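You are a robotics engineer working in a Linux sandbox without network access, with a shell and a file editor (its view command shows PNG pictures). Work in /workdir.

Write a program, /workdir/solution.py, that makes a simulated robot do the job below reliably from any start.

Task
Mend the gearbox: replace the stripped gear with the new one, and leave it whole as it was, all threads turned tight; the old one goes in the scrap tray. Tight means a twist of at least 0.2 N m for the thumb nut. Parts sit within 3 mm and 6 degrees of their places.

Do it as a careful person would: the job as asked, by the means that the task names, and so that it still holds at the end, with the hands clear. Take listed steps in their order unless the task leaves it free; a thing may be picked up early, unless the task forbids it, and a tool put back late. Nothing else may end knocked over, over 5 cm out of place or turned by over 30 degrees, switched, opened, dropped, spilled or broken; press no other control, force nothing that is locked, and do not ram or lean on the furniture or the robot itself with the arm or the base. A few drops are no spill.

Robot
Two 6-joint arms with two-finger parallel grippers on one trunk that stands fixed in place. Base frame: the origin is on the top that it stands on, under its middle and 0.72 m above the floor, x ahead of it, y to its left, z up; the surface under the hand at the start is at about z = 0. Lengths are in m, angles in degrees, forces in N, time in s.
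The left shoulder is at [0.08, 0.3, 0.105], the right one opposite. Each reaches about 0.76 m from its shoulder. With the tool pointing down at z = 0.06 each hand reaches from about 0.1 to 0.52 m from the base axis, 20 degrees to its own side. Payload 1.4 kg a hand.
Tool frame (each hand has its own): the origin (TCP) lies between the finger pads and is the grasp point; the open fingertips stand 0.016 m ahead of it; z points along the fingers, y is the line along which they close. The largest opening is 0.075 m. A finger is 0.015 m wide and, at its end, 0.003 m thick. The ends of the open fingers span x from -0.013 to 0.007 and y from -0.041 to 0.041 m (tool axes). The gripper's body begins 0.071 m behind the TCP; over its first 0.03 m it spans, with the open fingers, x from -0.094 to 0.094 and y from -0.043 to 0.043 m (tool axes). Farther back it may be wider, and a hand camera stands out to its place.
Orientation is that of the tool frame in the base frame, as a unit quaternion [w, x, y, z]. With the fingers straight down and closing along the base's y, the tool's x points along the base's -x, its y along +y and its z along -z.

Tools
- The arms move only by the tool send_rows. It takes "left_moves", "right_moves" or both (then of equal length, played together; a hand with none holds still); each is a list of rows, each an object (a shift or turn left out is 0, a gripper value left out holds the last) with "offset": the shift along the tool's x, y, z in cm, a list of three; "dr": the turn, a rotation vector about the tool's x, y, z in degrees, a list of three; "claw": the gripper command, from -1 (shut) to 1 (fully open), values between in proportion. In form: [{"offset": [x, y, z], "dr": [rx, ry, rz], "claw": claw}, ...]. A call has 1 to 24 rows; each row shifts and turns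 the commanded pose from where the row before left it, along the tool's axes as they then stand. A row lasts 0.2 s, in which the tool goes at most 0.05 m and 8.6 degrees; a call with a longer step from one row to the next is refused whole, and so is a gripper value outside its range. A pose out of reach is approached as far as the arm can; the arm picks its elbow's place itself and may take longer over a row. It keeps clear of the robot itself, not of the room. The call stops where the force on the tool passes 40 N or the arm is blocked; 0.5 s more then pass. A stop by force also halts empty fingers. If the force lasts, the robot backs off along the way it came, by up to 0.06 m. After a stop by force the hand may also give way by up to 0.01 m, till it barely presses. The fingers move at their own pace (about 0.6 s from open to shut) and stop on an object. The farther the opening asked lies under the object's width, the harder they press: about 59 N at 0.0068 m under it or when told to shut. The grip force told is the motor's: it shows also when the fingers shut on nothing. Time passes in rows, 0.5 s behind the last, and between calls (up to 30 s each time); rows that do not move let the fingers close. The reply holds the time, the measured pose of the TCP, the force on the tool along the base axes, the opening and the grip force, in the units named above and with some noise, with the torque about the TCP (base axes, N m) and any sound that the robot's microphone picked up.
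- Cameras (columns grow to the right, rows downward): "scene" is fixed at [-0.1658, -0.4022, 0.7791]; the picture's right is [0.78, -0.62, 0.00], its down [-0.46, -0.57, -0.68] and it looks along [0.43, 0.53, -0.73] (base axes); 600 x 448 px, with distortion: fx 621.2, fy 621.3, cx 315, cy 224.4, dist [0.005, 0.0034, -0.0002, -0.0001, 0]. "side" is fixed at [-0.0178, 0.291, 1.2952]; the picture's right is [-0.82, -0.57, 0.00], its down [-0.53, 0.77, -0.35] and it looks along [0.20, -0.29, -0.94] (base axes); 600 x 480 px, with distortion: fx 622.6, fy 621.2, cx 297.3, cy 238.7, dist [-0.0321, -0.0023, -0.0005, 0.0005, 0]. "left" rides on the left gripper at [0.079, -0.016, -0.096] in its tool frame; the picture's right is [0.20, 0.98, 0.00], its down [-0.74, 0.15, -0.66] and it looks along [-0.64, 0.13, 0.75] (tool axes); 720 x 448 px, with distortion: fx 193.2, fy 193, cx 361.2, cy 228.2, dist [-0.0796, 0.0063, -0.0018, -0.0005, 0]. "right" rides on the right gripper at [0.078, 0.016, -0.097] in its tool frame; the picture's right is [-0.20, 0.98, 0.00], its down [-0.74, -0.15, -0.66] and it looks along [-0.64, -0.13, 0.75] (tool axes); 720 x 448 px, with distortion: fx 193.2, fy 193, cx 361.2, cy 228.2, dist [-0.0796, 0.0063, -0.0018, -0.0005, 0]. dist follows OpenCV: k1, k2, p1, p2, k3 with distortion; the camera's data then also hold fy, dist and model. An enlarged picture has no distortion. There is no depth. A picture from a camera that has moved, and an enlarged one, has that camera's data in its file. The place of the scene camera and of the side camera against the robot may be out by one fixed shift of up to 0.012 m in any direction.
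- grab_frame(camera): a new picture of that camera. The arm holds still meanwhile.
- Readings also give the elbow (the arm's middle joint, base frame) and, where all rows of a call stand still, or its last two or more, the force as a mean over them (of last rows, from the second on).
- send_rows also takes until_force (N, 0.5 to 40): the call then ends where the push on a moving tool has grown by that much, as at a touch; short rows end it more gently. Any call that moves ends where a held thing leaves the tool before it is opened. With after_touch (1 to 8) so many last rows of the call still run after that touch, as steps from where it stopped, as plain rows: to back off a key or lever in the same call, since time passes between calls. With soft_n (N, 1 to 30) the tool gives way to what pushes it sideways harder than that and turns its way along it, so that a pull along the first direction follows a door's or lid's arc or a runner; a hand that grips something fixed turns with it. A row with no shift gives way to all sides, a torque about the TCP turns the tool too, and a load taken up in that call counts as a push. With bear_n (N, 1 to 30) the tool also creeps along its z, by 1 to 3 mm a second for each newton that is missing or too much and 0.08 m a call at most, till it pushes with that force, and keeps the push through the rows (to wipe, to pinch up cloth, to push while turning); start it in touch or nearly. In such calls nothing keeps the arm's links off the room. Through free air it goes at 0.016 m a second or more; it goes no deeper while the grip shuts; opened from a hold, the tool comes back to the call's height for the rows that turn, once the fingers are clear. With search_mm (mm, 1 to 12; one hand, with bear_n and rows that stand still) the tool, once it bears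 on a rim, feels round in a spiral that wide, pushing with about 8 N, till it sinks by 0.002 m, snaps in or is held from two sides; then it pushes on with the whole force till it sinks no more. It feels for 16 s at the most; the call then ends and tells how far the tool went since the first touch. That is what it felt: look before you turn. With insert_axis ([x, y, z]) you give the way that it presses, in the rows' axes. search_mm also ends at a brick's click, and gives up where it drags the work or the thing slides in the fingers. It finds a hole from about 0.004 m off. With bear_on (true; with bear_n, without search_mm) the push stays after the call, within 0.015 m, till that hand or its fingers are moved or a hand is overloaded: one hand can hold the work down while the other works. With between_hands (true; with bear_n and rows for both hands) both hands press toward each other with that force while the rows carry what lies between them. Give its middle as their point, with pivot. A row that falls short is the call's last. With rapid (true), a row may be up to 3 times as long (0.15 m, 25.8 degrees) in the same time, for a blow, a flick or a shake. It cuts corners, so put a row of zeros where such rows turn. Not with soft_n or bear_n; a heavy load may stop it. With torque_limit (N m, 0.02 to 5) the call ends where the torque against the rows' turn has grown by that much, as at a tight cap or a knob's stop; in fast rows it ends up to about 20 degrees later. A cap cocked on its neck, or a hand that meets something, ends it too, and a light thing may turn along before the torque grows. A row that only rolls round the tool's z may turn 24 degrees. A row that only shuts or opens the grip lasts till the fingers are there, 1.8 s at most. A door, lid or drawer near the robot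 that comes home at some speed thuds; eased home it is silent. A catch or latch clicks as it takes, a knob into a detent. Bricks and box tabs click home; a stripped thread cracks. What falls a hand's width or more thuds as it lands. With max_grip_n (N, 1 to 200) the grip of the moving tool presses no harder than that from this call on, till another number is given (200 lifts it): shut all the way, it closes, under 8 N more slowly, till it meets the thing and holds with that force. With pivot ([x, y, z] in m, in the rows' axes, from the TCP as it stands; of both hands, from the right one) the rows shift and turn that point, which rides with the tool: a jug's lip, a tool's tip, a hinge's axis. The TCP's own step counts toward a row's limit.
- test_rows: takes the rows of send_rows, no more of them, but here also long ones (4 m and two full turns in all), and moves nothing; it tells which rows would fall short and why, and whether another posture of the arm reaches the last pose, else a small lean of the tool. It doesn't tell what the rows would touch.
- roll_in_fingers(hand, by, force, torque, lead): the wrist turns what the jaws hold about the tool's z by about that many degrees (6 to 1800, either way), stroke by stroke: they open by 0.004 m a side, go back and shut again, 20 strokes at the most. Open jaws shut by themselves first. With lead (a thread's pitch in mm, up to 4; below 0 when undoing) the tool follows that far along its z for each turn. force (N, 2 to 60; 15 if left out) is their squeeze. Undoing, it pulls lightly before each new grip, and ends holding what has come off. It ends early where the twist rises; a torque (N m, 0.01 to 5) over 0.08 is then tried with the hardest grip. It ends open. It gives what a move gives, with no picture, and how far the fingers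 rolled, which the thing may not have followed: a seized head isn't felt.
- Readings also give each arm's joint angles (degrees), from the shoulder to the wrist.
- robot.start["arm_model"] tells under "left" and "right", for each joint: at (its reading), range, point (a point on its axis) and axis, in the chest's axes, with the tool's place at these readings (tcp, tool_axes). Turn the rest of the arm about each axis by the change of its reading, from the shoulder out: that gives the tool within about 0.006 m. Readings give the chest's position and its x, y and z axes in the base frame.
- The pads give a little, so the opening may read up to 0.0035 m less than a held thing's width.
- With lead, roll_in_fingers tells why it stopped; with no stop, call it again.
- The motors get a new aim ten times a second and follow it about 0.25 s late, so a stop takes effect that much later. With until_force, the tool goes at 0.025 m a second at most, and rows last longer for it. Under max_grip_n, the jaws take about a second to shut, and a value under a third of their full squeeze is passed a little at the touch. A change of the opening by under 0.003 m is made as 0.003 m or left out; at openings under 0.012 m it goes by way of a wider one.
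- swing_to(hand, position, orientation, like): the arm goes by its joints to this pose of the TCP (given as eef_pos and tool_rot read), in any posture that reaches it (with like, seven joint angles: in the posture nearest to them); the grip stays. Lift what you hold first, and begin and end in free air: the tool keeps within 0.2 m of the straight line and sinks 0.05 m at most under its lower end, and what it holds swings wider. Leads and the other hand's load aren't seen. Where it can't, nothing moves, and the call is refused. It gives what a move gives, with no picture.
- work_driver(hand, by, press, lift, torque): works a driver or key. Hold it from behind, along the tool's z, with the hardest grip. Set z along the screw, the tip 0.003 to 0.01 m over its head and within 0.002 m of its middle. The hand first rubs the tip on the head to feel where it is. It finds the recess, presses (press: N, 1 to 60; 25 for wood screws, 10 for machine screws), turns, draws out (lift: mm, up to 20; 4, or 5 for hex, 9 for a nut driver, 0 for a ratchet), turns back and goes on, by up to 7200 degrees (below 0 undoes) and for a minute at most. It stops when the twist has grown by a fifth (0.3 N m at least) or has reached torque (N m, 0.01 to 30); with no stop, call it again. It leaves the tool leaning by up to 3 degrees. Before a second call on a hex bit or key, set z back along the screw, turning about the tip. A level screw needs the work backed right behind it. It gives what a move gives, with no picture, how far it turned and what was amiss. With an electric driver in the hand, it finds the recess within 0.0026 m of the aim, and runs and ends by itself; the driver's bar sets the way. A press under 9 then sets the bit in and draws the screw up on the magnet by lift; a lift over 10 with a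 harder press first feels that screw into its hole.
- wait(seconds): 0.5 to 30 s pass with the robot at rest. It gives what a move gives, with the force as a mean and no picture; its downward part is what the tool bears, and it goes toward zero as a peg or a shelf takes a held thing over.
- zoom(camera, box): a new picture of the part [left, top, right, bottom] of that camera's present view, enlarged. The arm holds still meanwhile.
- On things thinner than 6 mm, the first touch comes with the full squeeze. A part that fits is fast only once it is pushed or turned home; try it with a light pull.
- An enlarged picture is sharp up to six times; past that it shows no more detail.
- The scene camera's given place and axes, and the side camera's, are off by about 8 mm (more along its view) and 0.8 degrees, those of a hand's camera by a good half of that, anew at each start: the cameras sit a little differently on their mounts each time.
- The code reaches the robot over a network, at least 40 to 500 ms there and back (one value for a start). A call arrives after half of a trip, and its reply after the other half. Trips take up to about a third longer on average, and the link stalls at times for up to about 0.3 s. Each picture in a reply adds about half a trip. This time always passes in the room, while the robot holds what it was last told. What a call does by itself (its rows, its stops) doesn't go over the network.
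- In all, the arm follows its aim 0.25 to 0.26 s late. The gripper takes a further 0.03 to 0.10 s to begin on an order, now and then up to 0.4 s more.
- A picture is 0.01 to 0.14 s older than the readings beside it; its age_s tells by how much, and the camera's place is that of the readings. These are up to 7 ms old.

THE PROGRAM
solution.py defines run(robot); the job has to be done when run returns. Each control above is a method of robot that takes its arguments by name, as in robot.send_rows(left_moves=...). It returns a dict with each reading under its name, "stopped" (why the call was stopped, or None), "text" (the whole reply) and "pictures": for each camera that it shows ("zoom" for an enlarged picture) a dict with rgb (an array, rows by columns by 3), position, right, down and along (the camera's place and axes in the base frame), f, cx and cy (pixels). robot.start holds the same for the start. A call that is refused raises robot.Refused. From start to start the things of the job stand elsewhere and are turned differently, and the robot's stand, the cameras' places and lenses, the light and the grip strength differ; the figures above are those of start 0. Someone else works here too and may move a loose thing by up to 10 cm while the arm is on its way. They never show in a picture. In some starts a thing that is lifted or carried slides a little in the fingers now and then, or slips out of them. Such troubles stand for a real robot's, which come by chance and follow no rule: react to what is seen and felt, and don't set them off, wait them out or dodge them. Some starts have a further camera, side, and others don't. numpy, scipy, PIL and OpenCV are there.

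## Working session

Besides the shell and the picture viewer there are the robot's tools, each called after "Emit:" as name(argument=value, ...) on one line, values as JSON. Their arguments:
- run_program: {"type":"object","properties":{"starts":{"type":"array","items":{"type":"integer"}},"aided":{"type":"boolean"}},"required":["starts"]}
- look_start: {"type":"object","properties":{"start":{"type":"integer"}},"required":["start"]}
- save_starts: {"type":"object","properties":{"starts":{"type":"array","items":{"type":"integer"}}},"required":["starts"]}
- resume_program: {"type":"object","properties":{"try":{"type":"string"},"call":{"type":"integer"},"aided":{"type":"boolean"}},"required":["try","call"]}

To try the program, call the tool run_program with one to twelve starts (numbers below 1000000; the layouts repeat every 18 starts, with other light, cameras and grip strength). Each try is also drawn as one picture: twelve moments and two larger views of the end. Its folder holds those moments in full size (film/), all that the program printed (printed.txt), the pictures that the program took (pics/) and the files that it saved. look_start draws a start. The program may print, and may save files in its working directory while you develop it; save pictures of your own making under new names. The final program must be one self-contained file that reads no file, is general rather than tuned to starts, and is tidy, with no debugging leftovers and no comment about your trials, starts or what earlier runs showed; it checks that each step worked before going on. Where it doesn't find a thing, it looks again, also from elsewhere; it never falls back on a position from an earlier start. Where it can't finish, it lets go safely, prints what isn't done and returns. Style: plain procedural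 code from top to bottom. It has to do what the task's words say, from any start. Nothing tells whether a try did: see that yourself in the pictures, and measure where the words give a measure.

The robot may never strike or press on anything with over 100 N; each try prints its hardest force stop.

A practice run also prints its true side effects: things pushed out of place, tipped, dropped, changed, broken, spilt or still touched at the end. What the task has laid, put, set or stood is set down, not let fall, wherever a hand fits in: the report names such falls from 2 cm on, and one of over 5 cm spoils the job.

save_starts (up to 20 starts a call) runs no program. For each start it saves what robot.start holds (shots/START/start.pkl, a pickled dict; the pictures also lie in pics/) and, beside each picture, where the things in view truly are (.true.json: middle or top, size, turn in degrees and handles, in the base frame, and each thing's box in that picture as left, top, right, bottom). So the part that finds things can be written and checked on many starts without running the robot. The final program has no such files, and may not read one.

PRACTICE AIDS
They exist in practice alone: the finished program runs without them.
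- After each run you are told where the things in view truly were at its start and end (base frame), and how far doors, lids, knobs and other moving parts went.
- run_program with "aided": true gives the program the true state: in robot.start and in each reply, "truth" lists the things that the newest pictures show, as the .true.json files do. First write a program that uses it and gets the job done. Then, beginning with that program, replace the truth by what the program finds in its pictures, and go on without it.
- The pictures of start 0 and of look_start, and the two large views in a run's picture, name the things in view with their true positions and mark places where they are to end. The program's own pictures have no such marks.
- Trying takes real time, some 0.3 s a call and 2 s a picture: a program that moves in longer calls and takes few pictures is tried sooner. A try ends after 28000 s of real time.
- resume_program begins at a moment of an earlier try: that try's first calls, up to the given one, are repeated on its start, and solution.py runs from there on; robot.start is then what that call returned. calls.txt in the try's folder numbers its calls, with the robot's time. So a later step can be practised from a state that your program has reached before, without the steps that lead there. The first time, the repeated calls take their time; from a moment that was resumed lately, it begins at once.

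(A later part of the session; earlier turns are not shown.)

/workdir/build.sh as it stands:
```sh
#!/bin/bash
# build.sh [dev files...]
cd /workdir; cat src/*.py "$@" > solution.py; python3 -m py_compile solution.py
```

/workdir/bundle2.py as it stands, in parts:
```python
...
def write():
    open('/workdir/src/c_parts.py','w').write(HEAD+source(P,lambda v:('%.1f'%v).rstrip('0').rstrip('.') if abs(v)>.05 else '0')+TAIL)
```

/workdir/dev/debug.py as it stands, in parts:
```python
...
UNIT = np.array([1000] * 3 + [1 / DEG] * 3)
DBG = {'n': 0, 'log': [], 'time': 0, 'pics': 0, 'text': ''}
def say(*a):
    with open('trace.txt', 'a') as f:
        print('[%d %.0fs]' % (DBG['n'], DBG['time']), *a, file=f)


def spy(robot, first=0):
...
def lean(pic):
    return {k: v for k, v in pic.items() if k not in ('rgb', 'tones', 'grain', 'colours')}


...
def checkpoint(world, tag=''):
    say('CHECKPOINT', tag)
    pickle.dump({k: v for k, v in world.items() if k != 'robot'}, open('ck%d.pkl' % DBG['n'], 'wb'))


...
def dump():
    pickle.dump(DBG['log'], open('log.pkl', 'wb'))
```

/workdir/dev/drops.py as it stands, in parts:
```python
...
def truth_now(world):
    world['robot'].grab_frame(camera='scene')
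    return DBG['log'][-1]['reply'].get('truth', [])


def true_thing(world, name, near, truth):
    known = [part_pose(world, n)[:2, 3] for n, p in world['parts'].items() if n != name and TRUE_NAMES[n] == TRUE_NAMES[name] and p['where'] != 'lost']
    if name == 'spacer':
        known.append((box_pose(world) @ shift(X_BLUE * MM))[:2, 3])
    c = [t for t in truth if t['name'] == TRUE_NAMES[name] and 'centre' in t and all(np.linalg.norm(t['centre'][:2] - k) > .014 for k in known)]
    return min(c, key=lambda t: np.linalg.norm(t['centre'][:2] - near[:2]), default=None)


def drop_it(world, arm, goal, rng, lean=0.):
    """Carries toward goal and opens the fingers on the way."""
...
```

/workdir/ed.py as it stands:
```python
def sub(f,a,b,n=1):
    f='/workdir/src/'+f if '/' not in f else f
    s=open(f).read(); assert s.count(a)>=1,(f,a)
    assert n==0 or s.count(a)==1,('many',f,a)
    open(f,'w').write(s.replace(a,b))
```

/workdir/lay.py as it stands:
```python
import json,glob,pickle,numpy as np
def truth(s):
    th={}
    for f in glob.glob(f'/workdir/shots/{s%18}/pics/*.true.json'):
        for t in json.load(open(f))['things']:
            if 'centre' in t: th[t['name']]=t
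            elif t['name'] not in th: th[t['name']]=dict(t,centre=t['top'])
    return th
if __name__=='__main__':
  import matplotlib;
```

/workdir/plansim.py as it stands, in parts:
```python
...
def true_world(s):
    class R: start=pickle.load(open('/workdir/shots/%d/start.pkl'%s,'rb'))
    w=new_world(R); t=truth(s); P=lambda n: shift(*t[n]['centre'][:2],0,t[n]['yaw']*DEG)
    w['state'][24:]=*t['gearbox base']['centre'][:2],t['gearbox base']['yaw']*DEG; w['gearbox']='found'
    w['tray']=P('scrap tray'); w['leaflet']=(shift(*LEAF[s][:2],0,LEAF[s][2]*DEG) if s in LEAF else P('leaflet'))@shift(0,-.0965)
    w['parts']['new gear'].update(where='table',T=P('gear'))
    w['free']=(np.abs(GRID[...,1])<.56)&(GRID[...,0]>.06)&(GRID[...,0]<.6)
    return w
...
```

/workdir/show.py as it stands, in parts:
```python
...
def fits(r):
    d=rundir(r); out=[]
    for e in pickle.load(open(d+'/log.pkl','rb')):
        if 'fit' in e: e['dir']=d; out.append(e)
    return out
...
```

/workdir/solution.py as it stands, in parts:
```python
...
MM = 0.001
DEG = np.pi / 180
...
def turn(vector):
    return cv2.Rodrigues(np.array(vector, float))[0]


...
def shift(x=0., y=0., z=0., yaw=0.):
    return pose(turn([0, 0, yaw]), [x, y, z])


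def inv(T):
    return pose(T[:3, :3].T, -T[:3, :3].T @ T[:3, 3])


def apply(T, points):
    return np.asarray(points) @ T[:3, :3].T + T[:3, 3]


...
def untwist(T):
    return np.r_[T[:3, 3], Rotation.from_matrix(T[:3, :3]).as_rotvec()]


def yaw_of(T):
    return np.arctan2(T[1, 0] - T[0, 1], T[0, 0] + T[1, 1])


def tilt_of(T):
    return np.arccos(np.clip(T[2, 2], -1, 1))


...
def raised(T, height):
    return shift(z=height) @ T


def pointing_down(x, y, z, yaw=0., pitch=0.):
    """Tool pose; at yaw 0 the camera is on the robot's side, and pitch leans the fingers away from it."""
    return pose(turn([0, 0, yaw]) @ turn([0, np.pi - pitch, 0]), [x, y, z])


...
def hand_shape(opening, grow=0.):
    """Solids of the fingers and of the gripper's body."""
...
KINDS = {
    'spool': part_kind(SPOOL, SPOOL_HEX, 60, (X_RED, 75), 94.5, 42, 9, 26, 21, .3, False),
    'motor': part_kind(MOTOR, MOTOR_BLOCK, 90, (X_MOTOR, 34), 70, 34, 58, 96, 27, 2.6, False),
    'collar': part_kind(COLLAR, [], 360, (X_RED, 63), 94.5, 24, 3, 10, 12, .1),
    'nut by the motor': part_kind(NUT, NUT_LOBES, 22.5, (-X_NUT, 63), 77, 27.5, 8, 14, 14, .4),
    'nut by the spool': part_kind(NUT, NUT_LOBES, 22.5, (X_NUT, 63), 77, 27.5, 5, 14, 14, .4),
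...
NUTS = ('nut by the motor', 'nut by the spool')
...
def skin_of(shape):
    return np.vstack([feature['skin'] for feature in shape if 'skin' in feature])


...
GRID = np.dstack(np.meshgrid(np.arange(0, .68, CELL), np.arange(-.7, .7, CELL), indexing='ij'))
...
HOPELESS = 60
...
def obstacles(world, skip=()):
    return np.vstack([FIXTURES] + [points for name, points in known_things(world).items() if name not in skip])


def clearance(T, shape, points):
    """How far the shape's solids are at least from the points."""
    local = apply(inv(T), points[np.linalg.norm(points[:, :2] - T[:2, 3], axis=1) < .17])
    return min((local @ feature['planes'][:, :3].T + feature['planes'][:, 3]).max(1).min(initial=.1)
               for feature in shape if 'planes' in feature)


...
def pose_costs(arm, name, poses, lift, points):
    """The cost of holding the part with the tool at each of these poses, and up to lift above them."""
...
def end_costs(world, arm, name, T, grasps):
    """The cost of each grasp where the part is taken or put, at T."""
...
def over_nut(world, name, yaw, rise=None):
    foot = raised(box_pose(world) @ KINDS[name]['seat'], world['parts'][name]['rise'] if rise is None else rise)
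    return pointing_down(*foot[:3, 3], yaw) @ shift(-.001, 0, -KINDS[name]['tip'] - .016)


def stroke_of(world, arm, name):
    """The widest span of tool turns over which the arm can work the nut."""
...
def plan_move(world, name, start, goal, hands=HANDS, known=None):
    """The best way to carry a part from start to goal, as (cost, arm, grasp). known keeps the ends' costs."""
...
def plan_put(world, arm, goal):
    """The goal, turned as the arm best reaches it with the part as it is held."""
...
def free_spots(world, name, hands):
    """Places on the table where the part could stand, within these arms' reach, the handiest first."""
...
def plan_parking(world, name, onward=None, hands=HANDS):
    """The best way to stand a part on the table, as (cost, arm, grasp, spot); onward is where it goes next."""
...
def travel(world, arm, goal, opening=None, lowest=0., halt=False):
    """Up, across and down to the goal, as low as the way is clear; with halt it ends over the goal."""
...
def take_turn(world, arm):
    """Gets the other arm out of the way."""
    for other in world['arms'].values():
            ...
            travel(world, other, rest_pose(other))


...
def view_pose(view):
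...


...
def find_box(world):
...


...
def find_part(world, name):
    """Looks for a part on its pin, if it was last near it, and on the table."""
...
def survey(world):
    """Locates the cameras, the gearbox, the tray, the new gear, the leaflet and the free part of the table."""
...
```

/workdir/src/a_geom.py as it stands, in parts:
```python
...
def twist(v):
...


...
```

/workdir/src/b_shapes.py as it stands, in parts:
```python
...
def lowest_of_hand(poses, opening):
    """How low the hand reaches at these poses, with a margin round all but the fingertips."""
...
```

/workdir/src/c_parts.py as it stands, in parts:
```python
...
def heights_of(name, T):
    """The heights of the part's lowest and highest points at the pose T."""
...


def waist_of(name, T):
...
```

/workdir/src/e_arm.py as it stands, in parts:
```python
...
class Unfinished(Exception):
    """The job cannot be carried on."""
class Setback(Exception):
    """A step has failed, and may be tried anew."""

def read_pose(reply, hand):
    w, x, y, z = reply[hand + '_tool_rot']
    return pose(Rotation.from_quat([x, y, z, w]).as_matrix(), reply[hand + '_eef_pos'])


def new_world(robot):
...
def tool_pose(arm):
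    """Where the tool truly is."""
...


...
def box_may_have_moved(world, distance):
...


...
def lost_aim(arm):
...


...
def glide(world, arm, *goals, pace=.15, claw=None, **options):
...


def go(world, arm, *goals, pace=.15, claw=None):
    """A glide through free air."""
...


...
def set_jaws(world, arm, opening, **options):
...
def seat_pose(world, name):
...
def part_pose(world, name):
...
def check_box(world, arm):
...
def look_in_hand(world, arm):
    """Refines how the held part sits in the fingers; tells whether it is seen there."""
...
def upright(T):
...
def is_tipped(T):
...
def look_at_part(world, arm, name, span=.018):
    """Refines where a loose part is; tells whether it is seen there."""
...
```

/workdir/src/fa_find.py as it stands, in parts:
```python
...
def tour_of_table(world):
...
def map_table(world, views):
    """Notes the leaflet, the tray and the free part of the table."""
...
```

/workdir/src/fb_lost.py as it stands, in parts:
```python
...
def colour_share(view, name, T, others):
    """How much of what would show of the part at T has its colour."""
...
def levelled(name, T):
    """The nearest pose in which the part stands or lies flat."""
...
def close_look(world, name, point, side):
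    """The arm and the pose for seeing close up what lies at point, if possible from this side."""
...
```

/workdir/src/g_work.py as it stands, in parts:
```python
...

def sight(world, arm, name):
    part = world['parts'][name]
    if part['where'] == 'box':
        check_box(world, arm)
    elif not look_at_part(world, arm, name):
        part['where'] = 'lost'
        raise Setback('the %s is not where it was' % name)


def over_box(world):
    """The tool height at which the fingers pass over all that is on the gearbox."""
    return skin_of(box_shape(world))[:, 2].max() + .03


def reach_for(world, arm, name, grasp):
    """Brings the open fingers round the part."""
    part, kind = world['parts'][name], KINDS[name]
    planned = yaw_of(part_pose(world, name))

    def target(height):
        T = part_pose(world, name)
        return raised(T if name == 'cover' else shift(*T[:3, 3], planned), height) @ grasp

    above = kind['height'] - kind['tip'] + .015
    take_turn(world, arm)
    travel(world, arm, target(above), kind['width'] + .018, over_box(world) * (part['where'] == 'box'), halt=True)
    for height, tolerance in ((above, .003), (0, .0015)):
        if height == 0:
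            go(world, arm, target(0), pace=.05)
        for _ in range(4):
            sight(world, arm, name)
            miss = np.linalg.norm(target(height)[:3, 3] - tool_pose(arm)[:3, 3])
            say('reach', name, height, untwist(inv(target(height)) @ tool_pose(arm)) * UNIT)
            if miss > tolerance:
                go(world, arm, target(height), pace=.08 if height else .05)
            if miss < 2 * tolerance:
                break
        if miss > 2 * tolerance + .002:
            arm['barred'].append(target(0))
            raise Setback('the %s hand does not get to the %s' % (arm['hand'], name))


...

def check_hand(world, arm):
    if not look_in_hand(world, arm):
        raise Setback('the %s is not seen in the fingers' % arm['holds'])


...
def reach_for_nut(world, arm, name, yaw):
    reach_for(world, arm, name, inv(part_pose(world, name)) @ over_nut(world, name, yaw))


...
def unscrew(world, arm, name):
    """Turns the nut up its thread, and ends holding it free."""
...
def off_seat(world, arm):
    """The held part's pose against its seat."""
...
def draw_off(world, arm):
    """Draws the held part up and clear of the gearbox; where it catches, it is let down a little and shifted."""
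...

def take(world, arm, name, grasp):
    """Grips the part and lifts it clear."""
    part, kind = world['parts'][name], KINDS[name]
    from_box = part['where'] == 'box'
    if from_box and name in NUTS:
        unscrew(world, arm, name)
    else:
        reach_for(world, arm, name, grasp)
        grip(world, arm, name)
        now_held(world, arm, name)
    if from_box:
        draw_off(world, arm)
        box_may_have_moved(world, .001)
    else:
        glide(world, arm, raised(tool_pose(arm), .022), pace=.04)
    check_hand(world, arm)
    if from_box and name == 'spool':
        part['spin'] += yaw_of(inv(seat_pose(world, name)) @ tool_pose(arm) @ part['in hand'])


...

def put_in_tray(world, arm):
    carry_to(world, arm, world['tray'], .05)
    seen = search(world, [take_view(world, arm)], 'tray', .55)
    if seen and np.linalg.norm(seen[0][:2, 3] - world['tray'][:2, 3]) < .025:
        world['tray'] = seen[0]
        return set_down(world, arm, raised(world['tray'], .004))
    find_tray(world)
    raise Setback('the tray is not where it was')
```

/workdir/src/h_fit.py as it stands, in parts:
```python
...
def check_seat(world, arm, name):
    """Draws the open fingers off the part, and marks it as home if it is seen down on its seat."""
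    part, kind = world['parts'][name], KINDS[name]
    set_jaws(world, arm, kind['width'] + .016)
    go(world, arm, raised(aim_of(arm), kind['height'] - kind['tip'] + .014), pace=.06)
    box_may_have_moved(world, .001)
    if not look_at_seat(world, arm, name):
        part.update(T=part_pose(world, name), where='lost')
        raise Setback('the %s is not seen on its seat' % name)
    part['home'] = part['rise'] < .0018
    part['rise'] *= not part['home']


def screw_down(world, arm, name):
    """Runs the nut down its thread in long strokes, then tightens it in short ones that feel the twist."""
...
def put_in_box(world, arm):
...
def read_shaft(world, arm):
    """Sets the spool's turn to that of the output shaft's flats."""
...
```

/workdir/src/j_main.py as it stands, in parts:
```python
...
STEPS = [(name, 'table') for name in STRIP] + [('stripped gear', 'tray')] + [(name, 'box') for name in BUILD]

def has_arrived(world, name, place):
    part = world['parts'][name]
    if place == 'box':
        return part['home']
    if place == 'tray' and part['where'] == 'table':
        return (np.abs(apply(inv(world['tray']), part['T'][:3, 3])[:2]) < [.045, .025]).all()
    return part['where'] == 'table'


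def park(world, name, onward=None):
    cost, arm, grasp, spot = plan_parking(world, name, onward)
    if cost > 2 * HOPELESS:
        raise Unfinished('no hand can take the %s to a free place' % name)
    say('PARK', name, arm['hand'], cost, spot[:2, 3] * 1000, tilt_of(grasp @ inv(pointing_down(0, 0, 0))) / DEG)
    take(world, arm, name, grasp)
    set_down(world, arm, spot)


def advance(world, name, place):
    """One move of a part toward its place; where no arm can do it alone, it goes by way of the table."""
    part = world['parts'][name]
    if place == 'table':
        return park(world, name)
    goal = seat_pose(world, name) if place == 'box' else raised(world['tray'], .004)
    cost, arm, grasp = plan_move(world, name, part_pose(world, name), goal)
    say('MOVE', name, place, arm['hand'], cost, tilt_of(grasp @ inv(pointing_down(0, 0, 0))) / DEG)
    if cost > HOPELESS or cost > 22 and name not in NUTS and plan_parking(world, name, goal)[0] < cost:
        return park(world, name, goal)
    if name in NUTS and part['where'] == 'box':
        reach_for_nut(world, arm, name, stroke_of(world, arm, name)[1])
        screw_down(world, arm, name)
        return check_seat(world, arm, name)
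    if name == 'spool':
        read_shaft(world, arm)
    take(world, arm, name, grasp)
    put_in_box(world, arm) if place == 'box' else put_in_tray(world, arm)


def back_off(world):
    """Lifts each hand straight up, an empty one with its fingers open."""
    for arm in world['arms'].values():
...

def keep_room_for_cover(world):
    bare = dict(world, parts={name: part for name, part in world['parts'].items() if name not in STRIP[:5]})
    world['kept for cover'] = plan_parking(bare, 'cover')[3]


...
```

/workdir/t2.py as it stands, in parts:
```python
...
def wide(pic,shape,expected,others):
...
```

```bash
cd /workdir; python - <<'E'
from ed import sub
s=open('src/g_work.py').read()
a=s.index('def sight'); b=s.index('def over_box')
s=s[:a]+'''def lose(world, name, trouble):
    world['parts'][name].update(T=part_pose(world, name), where='lost')
    raise Setback(trouble % name)


def sight(world, arm, name):
    if world['parts'][name]['where'] == 'box':
        check_box(world, arm)
    elif not look_at_part(world, arm, name):
        lose(world, name, 'the %s is not where it was')


'''+s[b:]
a=s.index('def reach_for('); b=s.index('def check_hand')
s=s[:a]+'''def clear_of(name, T, tool):
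    """How far the tool has to rise for its fingers to be well over the part at T."""
    return heights_of(name, T)[1] - lowest_of_hand(tool, KINDS[name]['width']) + .016


def reach_for(world, arm, name, grasp, width):
    """Brings the open fingers round the part."""
    planned = part_pose(world, name)

    def target(height):
        T = part_pose(world, name)
        return raised(T if name == 'cover' else shift(*waist_of(name, T) - waist_of(name, planned)) @ planned, height) @ grasp

    above = clear_of(name, planned, target(0))
    take_turn(world, arm)
    travel(world, arm, target(above), width + .018, over_box(world) * (world['parts'][name]['where'] == 'box'), halt=True)
    for height, tolerance in ((above, .003), (0, .0015)):
        if height == 0:
            go(world, arm, target(0), pace=.05)
        for _ in range(4):
            sight(world, arm, name)
            miss = np.linalg.norm(target(height)[:3, 3] - tool_pose(arm)[:3, 3])
            say('reach', name, height, untwist(inv(target(height)) @ tool_pose(arm)) * UNIT)
            if miss > tolerance:
                go(world, arm, target(height), pace=.08 if height else .05)
            if miss < 2 * tolerance:
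                break
        if miss > 2 * tolerance + .002:
            arm['barred'].append(target(0))
            raise Setback('the %s hand does not get to the %s' % (arm['hand'], name))


def grip(world, arm, name, width):
    """Shuts the fingers on the part where it is this wide."""
    set_jaws(world, arm, 0)
    if abs(arm['opening'] + .001 - width) > .0014 + .001 * is_tipped(part_pose(world, name)):
        say('grip', arm['opening'])
        set_jaws(world, arm, width + .016)
        lose(world, name, 'the fingers have not closed on the %s')


def now_held(world, arm, name):
    part = world['parts'][name]
    part.update({'in hand': inv(tool_pose(arm)) @ part_pose(world, name)}, where='hand', placed=None)
    arm['holds'] = name


'''+s[b:]
a=s.index('def take('); b=s.index('def put_in_tray')
s=s[:a]+'''def take(world, arm, name, grasp, width=None):
    """Grips the part and lifts it clear."""
    part, width = world['parts'][name], width or KINDS[name]['width']
    from_box = part['where'] == 'box'
    if from_box and name in NUTS:
        unscrew(world, arm, name)
    else:
        reach_for(world, arm, name, grasp, width)
        grip(world, arm, name, width)
        now_held(world, arm, name)
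    if from_box:
        draw_off(world, arm)
        box_may_have_moved(world, .001)
    else:
        glide(world, arm, raised(tool_pose(arm), .022), pace=.04)
    check_hand(world, arm)
    if from_box and name == 'spool':
        part['spin'] += yaw_of(inv(seat_pose(world, name)) @ tool_pose(arm) @ part['in hand'])


def carry_to(world, arm, goal, height):
    travel(world, arm, raised(goal, height) @ inv(world['parts'][arm['holds']]['in hand']))


def set_down(world, arm, goal):
    """Lowers the held part at goal until it rests, and lets go of it."""
    name = arm['holds']
    part = world['parts'][name]
    carry_to(world, arm, goal, .018)
    look_in_hand(world, arm)
    T = goal @ inv(part['in hand'])
    go(world, arm, raised(T, .008), pace=.05)
    for depth in (.003, .007, .011, .015):
        glide(world, arm, raised(T, -depth), pace=.025)
        say('down', depth, (tool_pose(arm)[2, 3] - T[2, 3]) * 1000, arm['force'])
        if tool_pose(arm)[2, 3] - (T[2, 3] - depth) > .0035:
            break
    if tool_pose(arm)[2, 3] > T[2, 3] + .008:
        part['blocked'] += 1
        world['free'] &= np.linalg.norm(GRID - goal[:2, 3], axis=2) > .04
        if part['blocked'] % 3:
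            raise Setback('something is under the %s' % name)
    T = tool_pose(arm)
    rests = T @ part['in hand']
    part.update(where='table', placed='table', T=rests if is_tipped(goal) else upright(rests))
    arm['holds'] = None
    glide(world, arm, T, pace=.05)
    set_jaws(world, arm, arm['opening'] + .019)
    go(world, arm, raised(T, clear_of(name, rests, T) + .002), pace=.08)


def stand_on(world, arm, spot):
    name = arm['holds']
    set_down(world, arm, plan_put(world, arm, spot))
    sight(world, arm, name)


'''+s[b:]
s=s.replace('''    carry_to(world, arm, world['tray'], .05)''','''    carry_to(world, arm, plan_put(world, arm, world['tray']), .05)''')
s=s.replace("return set_down(world, arm, raised(world['tray'], .004))","return stand_on(world, arm, raised(world['tray'], .004))")
s=s.replace("reach_for(world, arm, name, inv(part_pose(world, name)) @ over_nut(world, name, yaw))","reach_for(world, arm, name, inv(part_pose(world, name)) @ over_nut(world, name, yaw), KINDS[name]['width'])")
s=s.replace('''pace=.05)
    grip(world, arm, name)
''','''pace=.05)
    grip(world, arm, name, KINDS[name]['width'])
''')
open('src/g_work.py','w').write(s)

sub('h_fit.py','''        part.update(T=part_pose(world, name), where='lost')
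        raise Setback('the %s is not seen on its seat' % name)
    part['home'] = part['rise'] < .0018
    part['rise'] *= not part['home']''','''        lose(world, name, 'the %s is not seen on its seat')
    if part['rise'] < .0018:
        part.update(placed='box', rise=0.)''')

open('src/ga_stand.py','w').write('''

# ---------------------------------------------------------------- standing a fallen part up
# It is taken with the hand leaning one way and put down with the hand leaning the other, which is a quarter turn.

PAD = np.array([.002, 0, .012])


def plan_pick_up(world, name):
    """The arm and the grasp, across the fallen part's axis, with the fingers pointing most toward its foot."""
    kind, T = KINDS[name], part_pose(world, name)
    spins = np.arctan2(T[2, 1], T[2, 0]) + np.arange(0, 360, 15) * DEG
    choices = np.array(list(itertools.product(spins, np.arange(-180, 180, 4) * DEG)))
    poses = T @ np.array([pointing_down(*kind['waist'], spin, pitch) @ shift(*-PAD) for spin, pitch in choices])
    opening, floor = min(.075, kind['girth'] + .018), heights_of(name, T)[0]
    lifts = np.maximum(0, floor + .0015 - lowest_of_hand(poses, opening))
    poses[:, 2, 3] += lifts
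    shut, own = hand_shape(kind['girth'] + .001), apply(T, skin_of(kind['body']))
    usable = (np.abs(poses[:, 2, 1]) < np.sin(8 * DEG)) & (lifts < .004) & (poses[:, 2, 2] < -.5)
    usable[usable] = [clearance(tool, shut, own) > 0 for tool in poses[usable]]
    poses, best = poses[usable], (3 * HOPELESS, None, None)
    effort = .5 * np.maximum(0, np.abs(choices[usable, 1]) / DEG - 45) + lifts[usable] / MM
    for arm in world['arms'].values() if usable.any() else ():
        cost = effort + pose_costs(arm, poses, opening, .03, obstacles(world, [name]), floor)
        best = min(best, (cost.min(), arm, inv(T) @ poses[cost.argmin()]), key=lambda plan: plan[0])
    say('PICK UP', name, best[0], best[2] is not None and tilt_of(inv(best[2])) / DEG)
    return best[1:]


def plan_put_up(world, arm):
    """The pose nearest to upright in which the arm can put the held part on a free place."""
    name = arm['holds']
    held, opening, leans = world['parts'][name]['in hand'], min(.075, arm['opening'] + .019), []
    for pitch in np.arange(-76, 77, 1.5) * DEG:
        T = pointing_down(0, 0, 0, 0, pitch) @ held
        T = shift(*-waist_of(name, T)[:2], -heights_of(name, T)[0]) @ T
        lift, tilt = max(0, .0005 - lowest_of_hand(T @ inv(held), opening)), tilt_of(T) / DEG
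        if lift < .003 and (name != 'motor' or tilt < 4 or abs(tilt - 93) < 2):
            leans.append((tilt / 2 + lift / MM, pitch, raised(T, lift)))
    leans.sort(key=lambda lean: lean[0])
    yaws, points, best = np.arange(0, 360, 10) * DEG, obstacles(world), (3 * HOPELESS, None)
    for spot_cost, spot in free_spots(world, name, [arm['hand']])[:5]:
        for lean_cost, pitch, T in leans[:2] + leans[3:40:5]:
            if spot_cost + lean_cost < best[0]:
                goals = np.array([spot @ shift(yaw=yaw) @ T for yaw in yaws])
                cost = spot_cost + lean_cost + pose_costs(arm, goals @ inv(held), opening, .03, points)
                if tilt_of(T) > 60 * DEG:
                    again = np.array([pointing_down(*spot[:2, 3], .03, yaw - np.pi * (pitch > 0), .6) for yaw in yaws])
                    cost += np.minimum(20, pose_costs(arm, again, opening, .03, points))
                best = min(best, (cost.min(), goals[cost.argmin()]), key=lambda plan: plan[0])
    if best[1] is None:
        raise Setback('there is no free place for the %s' % name)
    say('PUT UP', name, best[0], tilt_of(best[1]) / DEG, best[1][:3, 3] * 1000)
    return best[1]


def put_up(world, arm):
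    """Puts the held part down as upright as it can be; how it then lies remains to be seen."""
    part = world['parts'][arm['holds']]
    set_down(world, arm, plan_put_up(world, arm))
    part['where'] = 'lost'


def stand_up(world, name):
    arm, grasp = plan_pick_up(world, name) if name != 'cover' else (None, None)
    if arm is None:
        raise NoWay('no hand can get at the fallen %s' % name)
    take(world, arm, name, grasp, KINDS[name]['girth'])
    put_up(world, arm)
''')
sub('e_arm.py','''def read_pose(''','''class NoWay(Setback):
    """By what is known of the table, no move will do."""


def read_pose(''')

s=open('src/j_main.py').read()
a=s.index('def has_arrived'); b=s.index('def keep_room_for_cover')
s=s[:a]+'''def has_arrived(world, name, place):
    part = world['parts'][name]
    if place == 'tray':
        inside = np.abs(apply(inv(world['tray']), waist_of(name, part['T']))) < [.05, .03, .04]
        return part['where'] == 'table' and inside.all()
    return part['where'] == part['placed'] == place and not is_tipped(part_pose(world, name))


def park(world, name, onward=None):
    cost, arm, grasp, spot = plan_parking(world, name, onward)
    if cost > 2 * HOPELESS:
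        raise NoWay('no hand can take the %s to a free place' % name)
    say('PARK', name, arm['hand'], cost, spot[:2, 3] * 1000, tilt_of(grasp @ inv(pointing_down(0, 0, 0))) / DEG)
    take(world, arm, name, grasp)
    stand_on(world, arm, spot)


def advance(world, name, place):
    """One move of a part toward its place; where no arm can do it alone, it goes by way of the table."""
    start = part_pose(world, name)
    if tilt_of(start) > 35 * DEG:
        return stand_up(world, name)
    if place == 'table' or is_tipped(start):
        return park(world, name)
    goal = seat_pose(world, name) if place == 'box' else raised(world['tray'], .004)
    cost, arm, grasp = plan_move(world, name, start, goal)
    say('MOVE', name, place, arm and arm['hand'], cost, arm and tilt_of(grasp @ inv(pointing_down(0, 0, 0))) / DEG)
    if cost > HOPELESS or cost > 22 and name not in NUTS and plan_parking(world, name, goal)[0] < cost:
        return park(world, name, goal)
    if name in NUTS and world['parts'][name]['where'] == 'box':
        reach_for_nut(world, arm, name, stroke_of(world, arm, name)[1])
        screw_down(world, arm, name)
        return check_seat(world, arm, name)
    if name == 'spool':
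        read_shaft(world, arm)
    take(world, arm, name, grasp)
    put_in_box(world, arm) if place == 'box' else put_in_tray(world, arm)


def back_off(world):
    """Lifts each hand straight up, an empty one with its fingers open."""
    for arm in world['arms'].values():
        if arm['holds'] and np.linalg.norm(off_seat(world, arm)[:2, 3]) < .008:
            draw_off(world, arm)
        T = tool_pose(arm)
        if T[2, 3] < .16:
            if not arm['holds']:
                set_jaws(world, arm, min(.075, arm['opening'] + .012))
            height = np.clip(T[2, 3] + .05, 0, .16)
            lost_aim(arm)
            glide(world, arm, raised(T, height - T[2, 3]), pace=.05)


def empty_hands(world):
    """Puts whatever a hand holds on a free place of the table."""
    for arm in world['arms'].values():
        name = arm['holds']
        if name:
            part = world['parts'][name]
            part['T'] = tool_pose(arm) @ part['in hand']
            look_in_hand(world, arm)
            goals = [(cost, plan_put(world, arm, T)) for cost, T in free_spots(world, name, [arm['hand']])]
            goals = [(cost + end_costs(world, arm, name, T, [inv(part['in hand'])])[0], T) for cost, T in goals]
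            cost, goal = min(goals, key=lambda goal: goal[0], default=(np.inf, None))
            stand_on(world, arm, goal) if cost < 2 * HOPELESS else put_up(world, arm)


def take_stock(world, name):
    """Forgets what has barred the way, and looks at the table and the part afresh."""
    for arm in world['arms'].values():
        arm['barred'] = []
    map_table(world, tour_of_table(world))
    if world['parts'][name]['where'] == 'table':
        world['parts'][name]['where'] = 'lost'


def bring(world, name, place):
    """Works on one part until it is in its place, taking stock after each setback."""
    trouble = None
    for _ in range(14):
        try:
            if trouble:
                back_off(world)
            if world['gearbox'] == 'lost':
                find_box(world)
            empty_hands(world)
            if isinstance(trouble, NoWay):
                take_stock(world, name)
            if world['parts'][name]['where'] == 'lost':
                find_part(world, name)
            if has_arrived(world, name, place):
                return
            advance(world, name, place)
            trouble = None
        except Setback as setback:
            trouble = setback
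            say('SETBACK', setback)
    raise Unfinished(trouble or 'the %s does not stay in its place' % name)


'''+s[b:]
open('src/j_main.py','w').write(s)
E
cat >> dev/debug.py <<'E'


def note_examined(world, name, view, pic, place, others, by_box, fits):
    import sys
    things = obstacles(world, ['leaflet', 'tray'])
    for f in fits[:1] + [f for f in fits if abs(f['pose'][:3, 2] @ fits[0]['pose'][:3, 2]) < .9 or name not in ('collar', 'spacer') and f['pose'][:3, 2] @ fits[0]['pose'][:3, 2] < .9][:1]:
        T = f['pose']
        say('  any way', name, 'p%d' % pic['n'], 'tilt %.0f share %.2f merit %.0f low %.0f clear %.0f colour %.2f' % (
            tilt_of(T) / DEG, f['share'], f['merit'], heights_of(name, T)[0] * 1000, 1000 * clearance(T, KINDS[name]['body'], things), colour_share(view, name, T, others)), T[:3, 3] * 1000)
    truth = [t for e in DBG['log'][-40:] if 'reply' in e and e['n'] == view['pic']['n'] for t in e['reply'].get('truth') or []]
    DBG['log'].append({'n': DBG['n'], 'examined': name, 'view': lean(view['pic']), 'pic': lean(pic), 'camera': view_pose(view), 'place': place, 'others': others,
                       'by_box': by_box, 'T': fits[0]['T'], 'truth': truth, 'hiding': view['hiding']})
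E
cat > dev/d2.py <<'E'


def run(robot):
    """Drops each part once on its way, and lets the program put things right."""
    rng = np.random.default_rng(int(abs(robot.start['left_eef_pos'][0] * 1e4 + robot.start['right_eef_pos'][2] * 3e4)))
    DBG['quiet'] = True
    try:
        world = DBG['world'] = new_world(spy(robot))
        survey(world)
        keep_room_for_cover(world)
        for name, place in DROPPED:
            say('=====', name)
            part = world['parts'][name]
            try:
                if part['where'] == 'lost':
                    find_part(world, name)
                cost, arm, grasp, spot = plan_parking(world, name)
                take(world, arm, name, grasp)
                drop_it(world, arm, spot, rng, rng.choice([0, .3, .6]) * (name != 'cover'))
                t = true_thing(world, name, part['T'][:3, 3], truth_now(world))
                say('TRUTH', name, t and (t['centre'], t['tilt'], t['foot_top_z']))
            except Setback as e:
                say('SETBACK', e)
                back_off(world)
            checkpoint(world, name)
            try:
                bring(world, name, place)
            except Unfinished as e:
                say('UNFINISHED', e)
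                back_off(world)
                if any(a['holds'] for a in world['arms'].values()) or part['where'] == 'box':
                    break
            t = true_thing(world, name, part['T'][:3, 3], truth_now(world))
            say('RESULT', name, part['where'], t and (t['centre'], t['tilt'], t['foot_top_z']))
            if name == 'cover':
                world['kept for cover'] = None
    except Exception:
        import traceback; say(traceback.format_exc())
    finally:
        dump()


DROPPED = [('new gear', 'table')] + STEPS[:9]
E
./build.sh dev/debug.py dev/drops.py dev/d2.py; python -m pyflakes solution.py 2>&1 | head
```

```text
python3.13: No module named pyflakes
```

```bash
cd /workdir; cat > t13.py <<'E'
exec(open('/workdir/plansim.py').read().split("ims=[]\nfor s")[0])
def say(*a): pass
rng=np.random.default_rng(int(sys.argv[1]))
for s in map(int,sys.argv[1:]):
  for name,tilt in (('motor',93),('spool',180),('nut by the motor',180),('spacer',90),('blue gear',152),('blue gear',180),('collar',90)):
    w=true_world(s); t0=time.time()
    spots=free_spots(w,name,['left'])+free_spots(w,name,['right']); spot=spots[rng.integers(len(spots))][1]
    T=shift(yaw=rng.uniform(0,6.28))@twist([0,0,0,0,tilt*DEG,0])@shift(yaw=rng.uniform(0,6.28)*(name!='motor'))
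    T=spot@shift(*-waist_of(name,T)[:2],-heights_of(name,T)[0])@T
    part=w['parts'][name]; part.update(where='table',T=T); out=[]
    a,L=close_look(w,name,waist_of(name,T)*[1,1,0]+[0,0,.01],0); out.append('look z%.0f %.1fs'%(L[2,3]*1000,time.time()-t0))
    for k in range(4):
        arm,G=plan_pick_up(w,name)
        if arm is None: out.append('NO PICK'); break
        tool=part['T']@G; part['in hand']=inv(G); arm['holds']=name; part['where']='hand'
        goal=plan_put_up(w,arm); t2=goal@G
        lean=lambda t: np.sign(-t[2,0])*(180-tilt_of(t)/DEG)
        out.append('%s pick %d put %d -> %d'%(arm['hand'][0],lean(tool),lean(t2),tilt_of(goal)/DEG))
        arm['holds']=None; part['where']='table'
        if tilt_of(goal)<45*DEG: break
        T=levelled(name,goal) if name!='motor' else goal; part['T']=raised(T,-heights_of(name,T)[0])
    print(s,'%-8s'%name[:8],tilt,' | '.join(out),'%.0fs'%(time.time()-t0),flush=True)
E
python t13.py 1 4 > /tmp/p1.txt 2>&1 & python t13.py 8 14 > /tmp/p2.txt 2>&1; wait; cat /tmp/p1.txt /tmp/p2.txt
```

```text
1 motor    93 look z126 0.5s | l pick 41 put -52 -> 0 1s
1 spool    180 look z72 0.8s | r pick 47 put -12 -> 119 | r pick 54 put -35 -> 0 8s
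1 nut by t 180 look z57 0.9s | l pick 47 put -35 -> 96 | l pick 46 put -34 -> 10 7s
1 spacer   90 look z46 0.9s | l pick 46 put -32 -> 11 2s
1 blue gea 152 look z94 0.6s | r pick 21 put -44 -> 87 | l pick 41 put -37 -> 11 6s
1 blue gea 180 look z94 0.9s | r pick 52 put -26 -> 101 | r pick 46 put -37 -> 7 8s
1 collar   90 look z54 0.8s | l pick 42 put -32 -> 15 2s
4 motor    93 look z126 0.4s | l pick -37 put 56 -> 0 1s
4 spool    180 look z72 0.8s | l pick 48 put -35 -> 96 | l pick 38 put -40 -> 12 6s
4 nut by t 180 look z57 0.6s | l pick 47 put -32 -> 99 | l pick 34 put -34 -> 21 6s
4 spacer   90 look z46 0.7s | r pick 46 put -32 -> 11 2s
4 blue gea 152 look z94 0.8s | l pick 49 put -44 -> 59 | r pick 41 put -36 -> 10 4s
4 blue gea 180 look z94 0.7s | l pick 52 put -44 -> 83 | l pick 45 put -37 -> 7 5s
4 collar   90 look z79 0.7s | r pick 46 put -32 -> 11 2s
8 motor    93 look z126 0.6s | r pick -9 put -8 -> 92 | l pick 52 put -40 -> 0 3s
8 spool    180 look z72 0.9s | l pick 48 put -38 -> 93 | r pick 54 put -35 -> 0 6s
8 nut by t 180 look z57 0.6s | l pick 47 put -35 -> 96 | l pick 38 put -34 -> 18 5s
8 spacer   90 look z46 0.9s | l pick -30 put 48 -> 11 2s
8 blue gea 152 look z94 0.9s | l pick 52 put -42 -> 56 | r pick 29 put -37 -> 23 4s
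8 blue gea 180 look z94 0.6s | l pick 52 put -44 -> 83 | l pick 37 put -37 -> 15 6s
8 collar   90 look z54 0.6s | l pick 50 put -32 -> 7 2s
14 motor    93 look z126 0.7s | l pick -29 put 63 -> 0 1s
14 spool    180 look z72 0.8s | l pick 48 put -38 -> 93 | r pick 54 put -35 -> 0 5s
14 nut by t 180 look z57 0.7s | r pick 48 put -35 -> 96 | r pick 46 put -32 -> 11 4s
14 spacer   90 look z46 0.5s | r pick 18 put -32 -> 39 2s
14 blue gea 152 look z94 0.7s | r pick 52 put -42 -> 57 | l pick 33 put -37 -> 19 3s
14 blue gea 180 look z94 0.7s | l pick 52 put -44 -> 83 | l pick 37 put -37 -> 15 5s
14 collar   90 look z79 0.6s | r pick 37 put -32 -> 19 1s
```

```bash
cd /workdir; python - <<'E'
from ed import sub
sub('ga_stand.py',"leans.append((tilt / 2 + lift / MM, pitch","leans.append((tilt / 2 + 15 * (tilt > 103) + lift / MM, pitch")
E
./build.sh dev/debug.py dev/drops.py dev/d2.py
```

```text
(no output)
```

Emit:
run_program(starts=[217,220,223], aided=true)

```text
start 217: the program ran to its end; ended at 1096 s after 514 calls; force stops 0; side effects: none; picture: runs/041_start217/film.png
truly, at the start (base frame, m): gearbox base middle [0.235, 0.218, 0.038], turned -129.0 degrees; output gear middle [0.197, 0.171, 0.054], turned -129.0 degrees; spacer middle [0.25, 0.238, 0.019], turned -129.0 degrees; gear middle [0.325, -0.007, 0.016], turned -3.0 degrees; blue gear middle [0.25, 0.238, 0.04], turned -129.0 degrees; spacer middle [0.224, 0.204, 0.05], turned -129.0 degrees; pillar middle [0.305, 0.306, 0.035], turned -129.0 degrees; pillar middle [0.165, 0.131, 0.035], turned -129.0 degrees; gearbox cover middle [0.235, 0.218, 0.063], turned -129.0 degrees; shaft collar middle [0.197, 0.171, 0.068], turned -129.0 degrees; thumb nut middle [0.305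, 0.306, 0.07], turned -129.0 degrees; thumb nut middle [0.165, 0.131, 0.07], turned -129.0 degrees; winch motor middle [0.277, 0.271, 0.082], turned -129.0 degrees; spool middle [0.197, 0.171, 0.088], turned -129.0 degrees; stripped gear middle [0.224, 0.204, 0.03], turned -129.0 degrees; scrap tray top [0.274, 0.51, 0.004], turned -87.0 degrees
truly, at the end (base frame, m): gearbox base middle [0.235, 0.218, 0.038], turned -129.0 degrees; output gear middle [0.197, 0.171, 0.054], turned -129.0 degrees; spacer middle [0.25, 0.238, 0.019], turned -129.0 degrees; gear middle [0.278, -0.06, 0.016], turned -13.0 degrees; blue gear middle [0.25, 0.238, 0.04], turned -129.0 degrees; spacer middle [0.224, 0.204, 0.05], turned -129.0 degrees; pillar middle [0.305, 0.306, 0.035], turned -129.0 degrees; pillar middle [0.165, 0.131, 0.035], turned -129.0 degrees; gearbox cover middle [0.235, 0.218, 0.063], turned -129.0 degrees; shaft collar middle [0.015, 0.071, 0.005], turned 16.0 degrees; thumb nut middle [0.305, 0.306, 0.07], turned -129.0 degrees; thumb nut middle [0.165, 0.131, 0.07], turned -129.0 degrees; winch motor middle [0.15, 0.26, 0.019], turned -25.0 degrees; spool middle [0.197, -0.121, 0.021], turned 31.0 degrees; stripped gear middle [0.224, 0.204, 0.03], turned -129.0 degrees; scrap tray top [0.274, 0.51, 0.004], turned -87.0 degrees

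start 220: the program ran to its end; ended at 3413 s after 1744 calls; force stops 0; side effects: none; picture: runs/041_start220/film.png
truly, at the start (base frame, m): gearbox base middle [0.316, -0.17, 0.038], turned -76.0 degrees; output gear middle [0.331, -0.228, 0.054], turned -76.0 degrees; spacer middle [0.31, -0.146, 0.019], turned -76.0 degrees; gear middle [0.176, -0.063, 0.016], turned 59.0 degrees; blue gear middle [0.31, -0.146, 0.04], turned -76.0 degrees; pillar middle [0.289, -0.061, 0.035], turned -76.0 degrees; pillar middle [0.344, -0.279, 0.035], turned -76.0 degrees; gearbox cover middle [0.316, -0.17, 0.063], turned -76.0 degrees; shaft collar middle [0.331, -0.228, 0.068], turned -76.0 degrees; thumb nut middle [0.289, -0.061, 0.07], turned -76.0 degrees; thumb nut middle [0.344, -0.279, 0.07], turned -76.0 degrees; winch motor middle [0.3, -0.105, 0.082], turned -76.0 degrees; spool middle [0.331, -0.228, 0.088], turned -76.0 degrees; stripped gear middle [0.321, -0.187, 0.03], turned -76.0 degrees; scrap tray top [0.324, 0.16, 0.004], turned -87.0 degrees; scrap tray middle [0.324, 0.16, 0.015], turned -87.0 degrees
truly, at the end (base frame, m): gearbox base middle [0.332, -0.168, 0.038], turned -67.0 degrees; output gear middle [0.356, -0.223, 0.054], turned -67.0 degrees; spacer middle [0.322, -0.146, 0.019], turned -67.0 degrees; gear middle [0.192, -0.383, 0.016], turned 151.0 degrees; blue gear middle [0.202, 0.073, 0.016], turned 94.0 degrees; spacer middle [0.22, -0.179, 0.005], turned -35.0 degrees; pillar middle [0.288, -0.065, 0.035], turned -99.0 degrees; pillar middle [0.376, -0.271, 0.035], turned -67.0 degrees; gearbox cover middle [0.237, -0.325, 0.007], turned -72.0 degrees; shaft collar middle [0.32, -0.353, 0.005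], turned -30.0 degrees; thumb nut middle [0.18, -0.05, 0.007], turned -19.0 degrees; thumb nut middle [0.386, -0.312, 0.007], turned -170.0 degrees; winch motor middle [0.15, -0.479, 0.048], turned -107.0 degrees; spool middle [0.375, -0.498, 0.021], turned -17.0 degrees; stripped gear middle [0.321, 0.166, 0.02], turned -98.0 degrees; scrap tray top [0.324, 0.16, 0.004], turned -87.0 degrees

start 223: the program ran to its end; ended at 2295 s after 1180 calls; force stops 0; side effects: none; picture: runs/041_start223/film.png
truly, at the start (base frame, m): gearbox base middle [0.235, 0.003, 0.038], turned -119.0 degrees; output gear middle [0.205, -0.05, 0.054], turned -119.0 degrees; gear middle [0.239, -0.266, 0.016], turned -180.0 degrees; blue gear middle [0.247, 0.024, 0.04], turned -119.0 degrees; pillar middle [0.289, 0.101, 0.035], turned -119.0 degrees; pillar middle [0.18, -0.095, 0.035], turned -119.0 degrees; gearbox cover middle [0.235, 0.003, 0.063], turned -119.0 degrees; thumb nut middle [0.289, 0.101, 0.07], turned -119.0 degrees; thumb nut middle [0.18, -0.095, 0.07], turned -119.0 degrees; winch motor middle [0.267, 0.061, 0.082], turned -119.0 degrees; spool middle [0.205, -0.05, 0.088], turned -119.0 degrees; stripped gear middle [0.226, -0.013, 0.03], turned -119.0 degrees; scrap tray top [0.324, 0.26, 0.004], turned -87.0 degrees; scrap tray middle [0.324, 0.26, 0.015], turned -87.0 degrees; leaflet middle [0.554, -0.106, 0.133], turned -81.0 degrees
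truly, at the end (base frame, m): gearbox base middle [0.236, 0.002, 0.038], turned -121.0 degrees; output gear middle [0.206, -0.05, 0.054], turned -121.0 degrees; spacer middle [0.249, 0.023, 0.019], turned -121.0 degrees; gear middle [0.3, -0.225, 0.016], turned 39.0 degrees; blue gear middle [0.388, -0.192, 0.016], turned 96.0 degrees; spacer middle [0.33, -0.056, 0.005], turned -11.0 degrees; pillar middle [0.293, 0.099, 0.035], turned -123.0 degrees; pillar middle [0.179, -0.094, 0.035], turned -121.0 degrees; gearbox cover middle [0.146, 0.12, 0.005], turned -103.0 degrees; shaft collar middle [0.251, -0.09, 0.005], turned 59.0 degrees; thumb nut middle [0.226, 0.174, 0.007], turned 110.0 degrees; thumb nut middle [0.272, -0.136, 0.007], turned 141.0 degrees; winch motor middle [0.242, 0.438, 0.048], turned 98.0 degrees; spool middle [0.381, -0.293, 0.013], turned -178.0 degrees; stripped gear middle [0.347, 0.247, 0.02], turned 166.0 degrees; scrap tray top [0.349, 0.248, 0.004], turned -94.0 degrees
```

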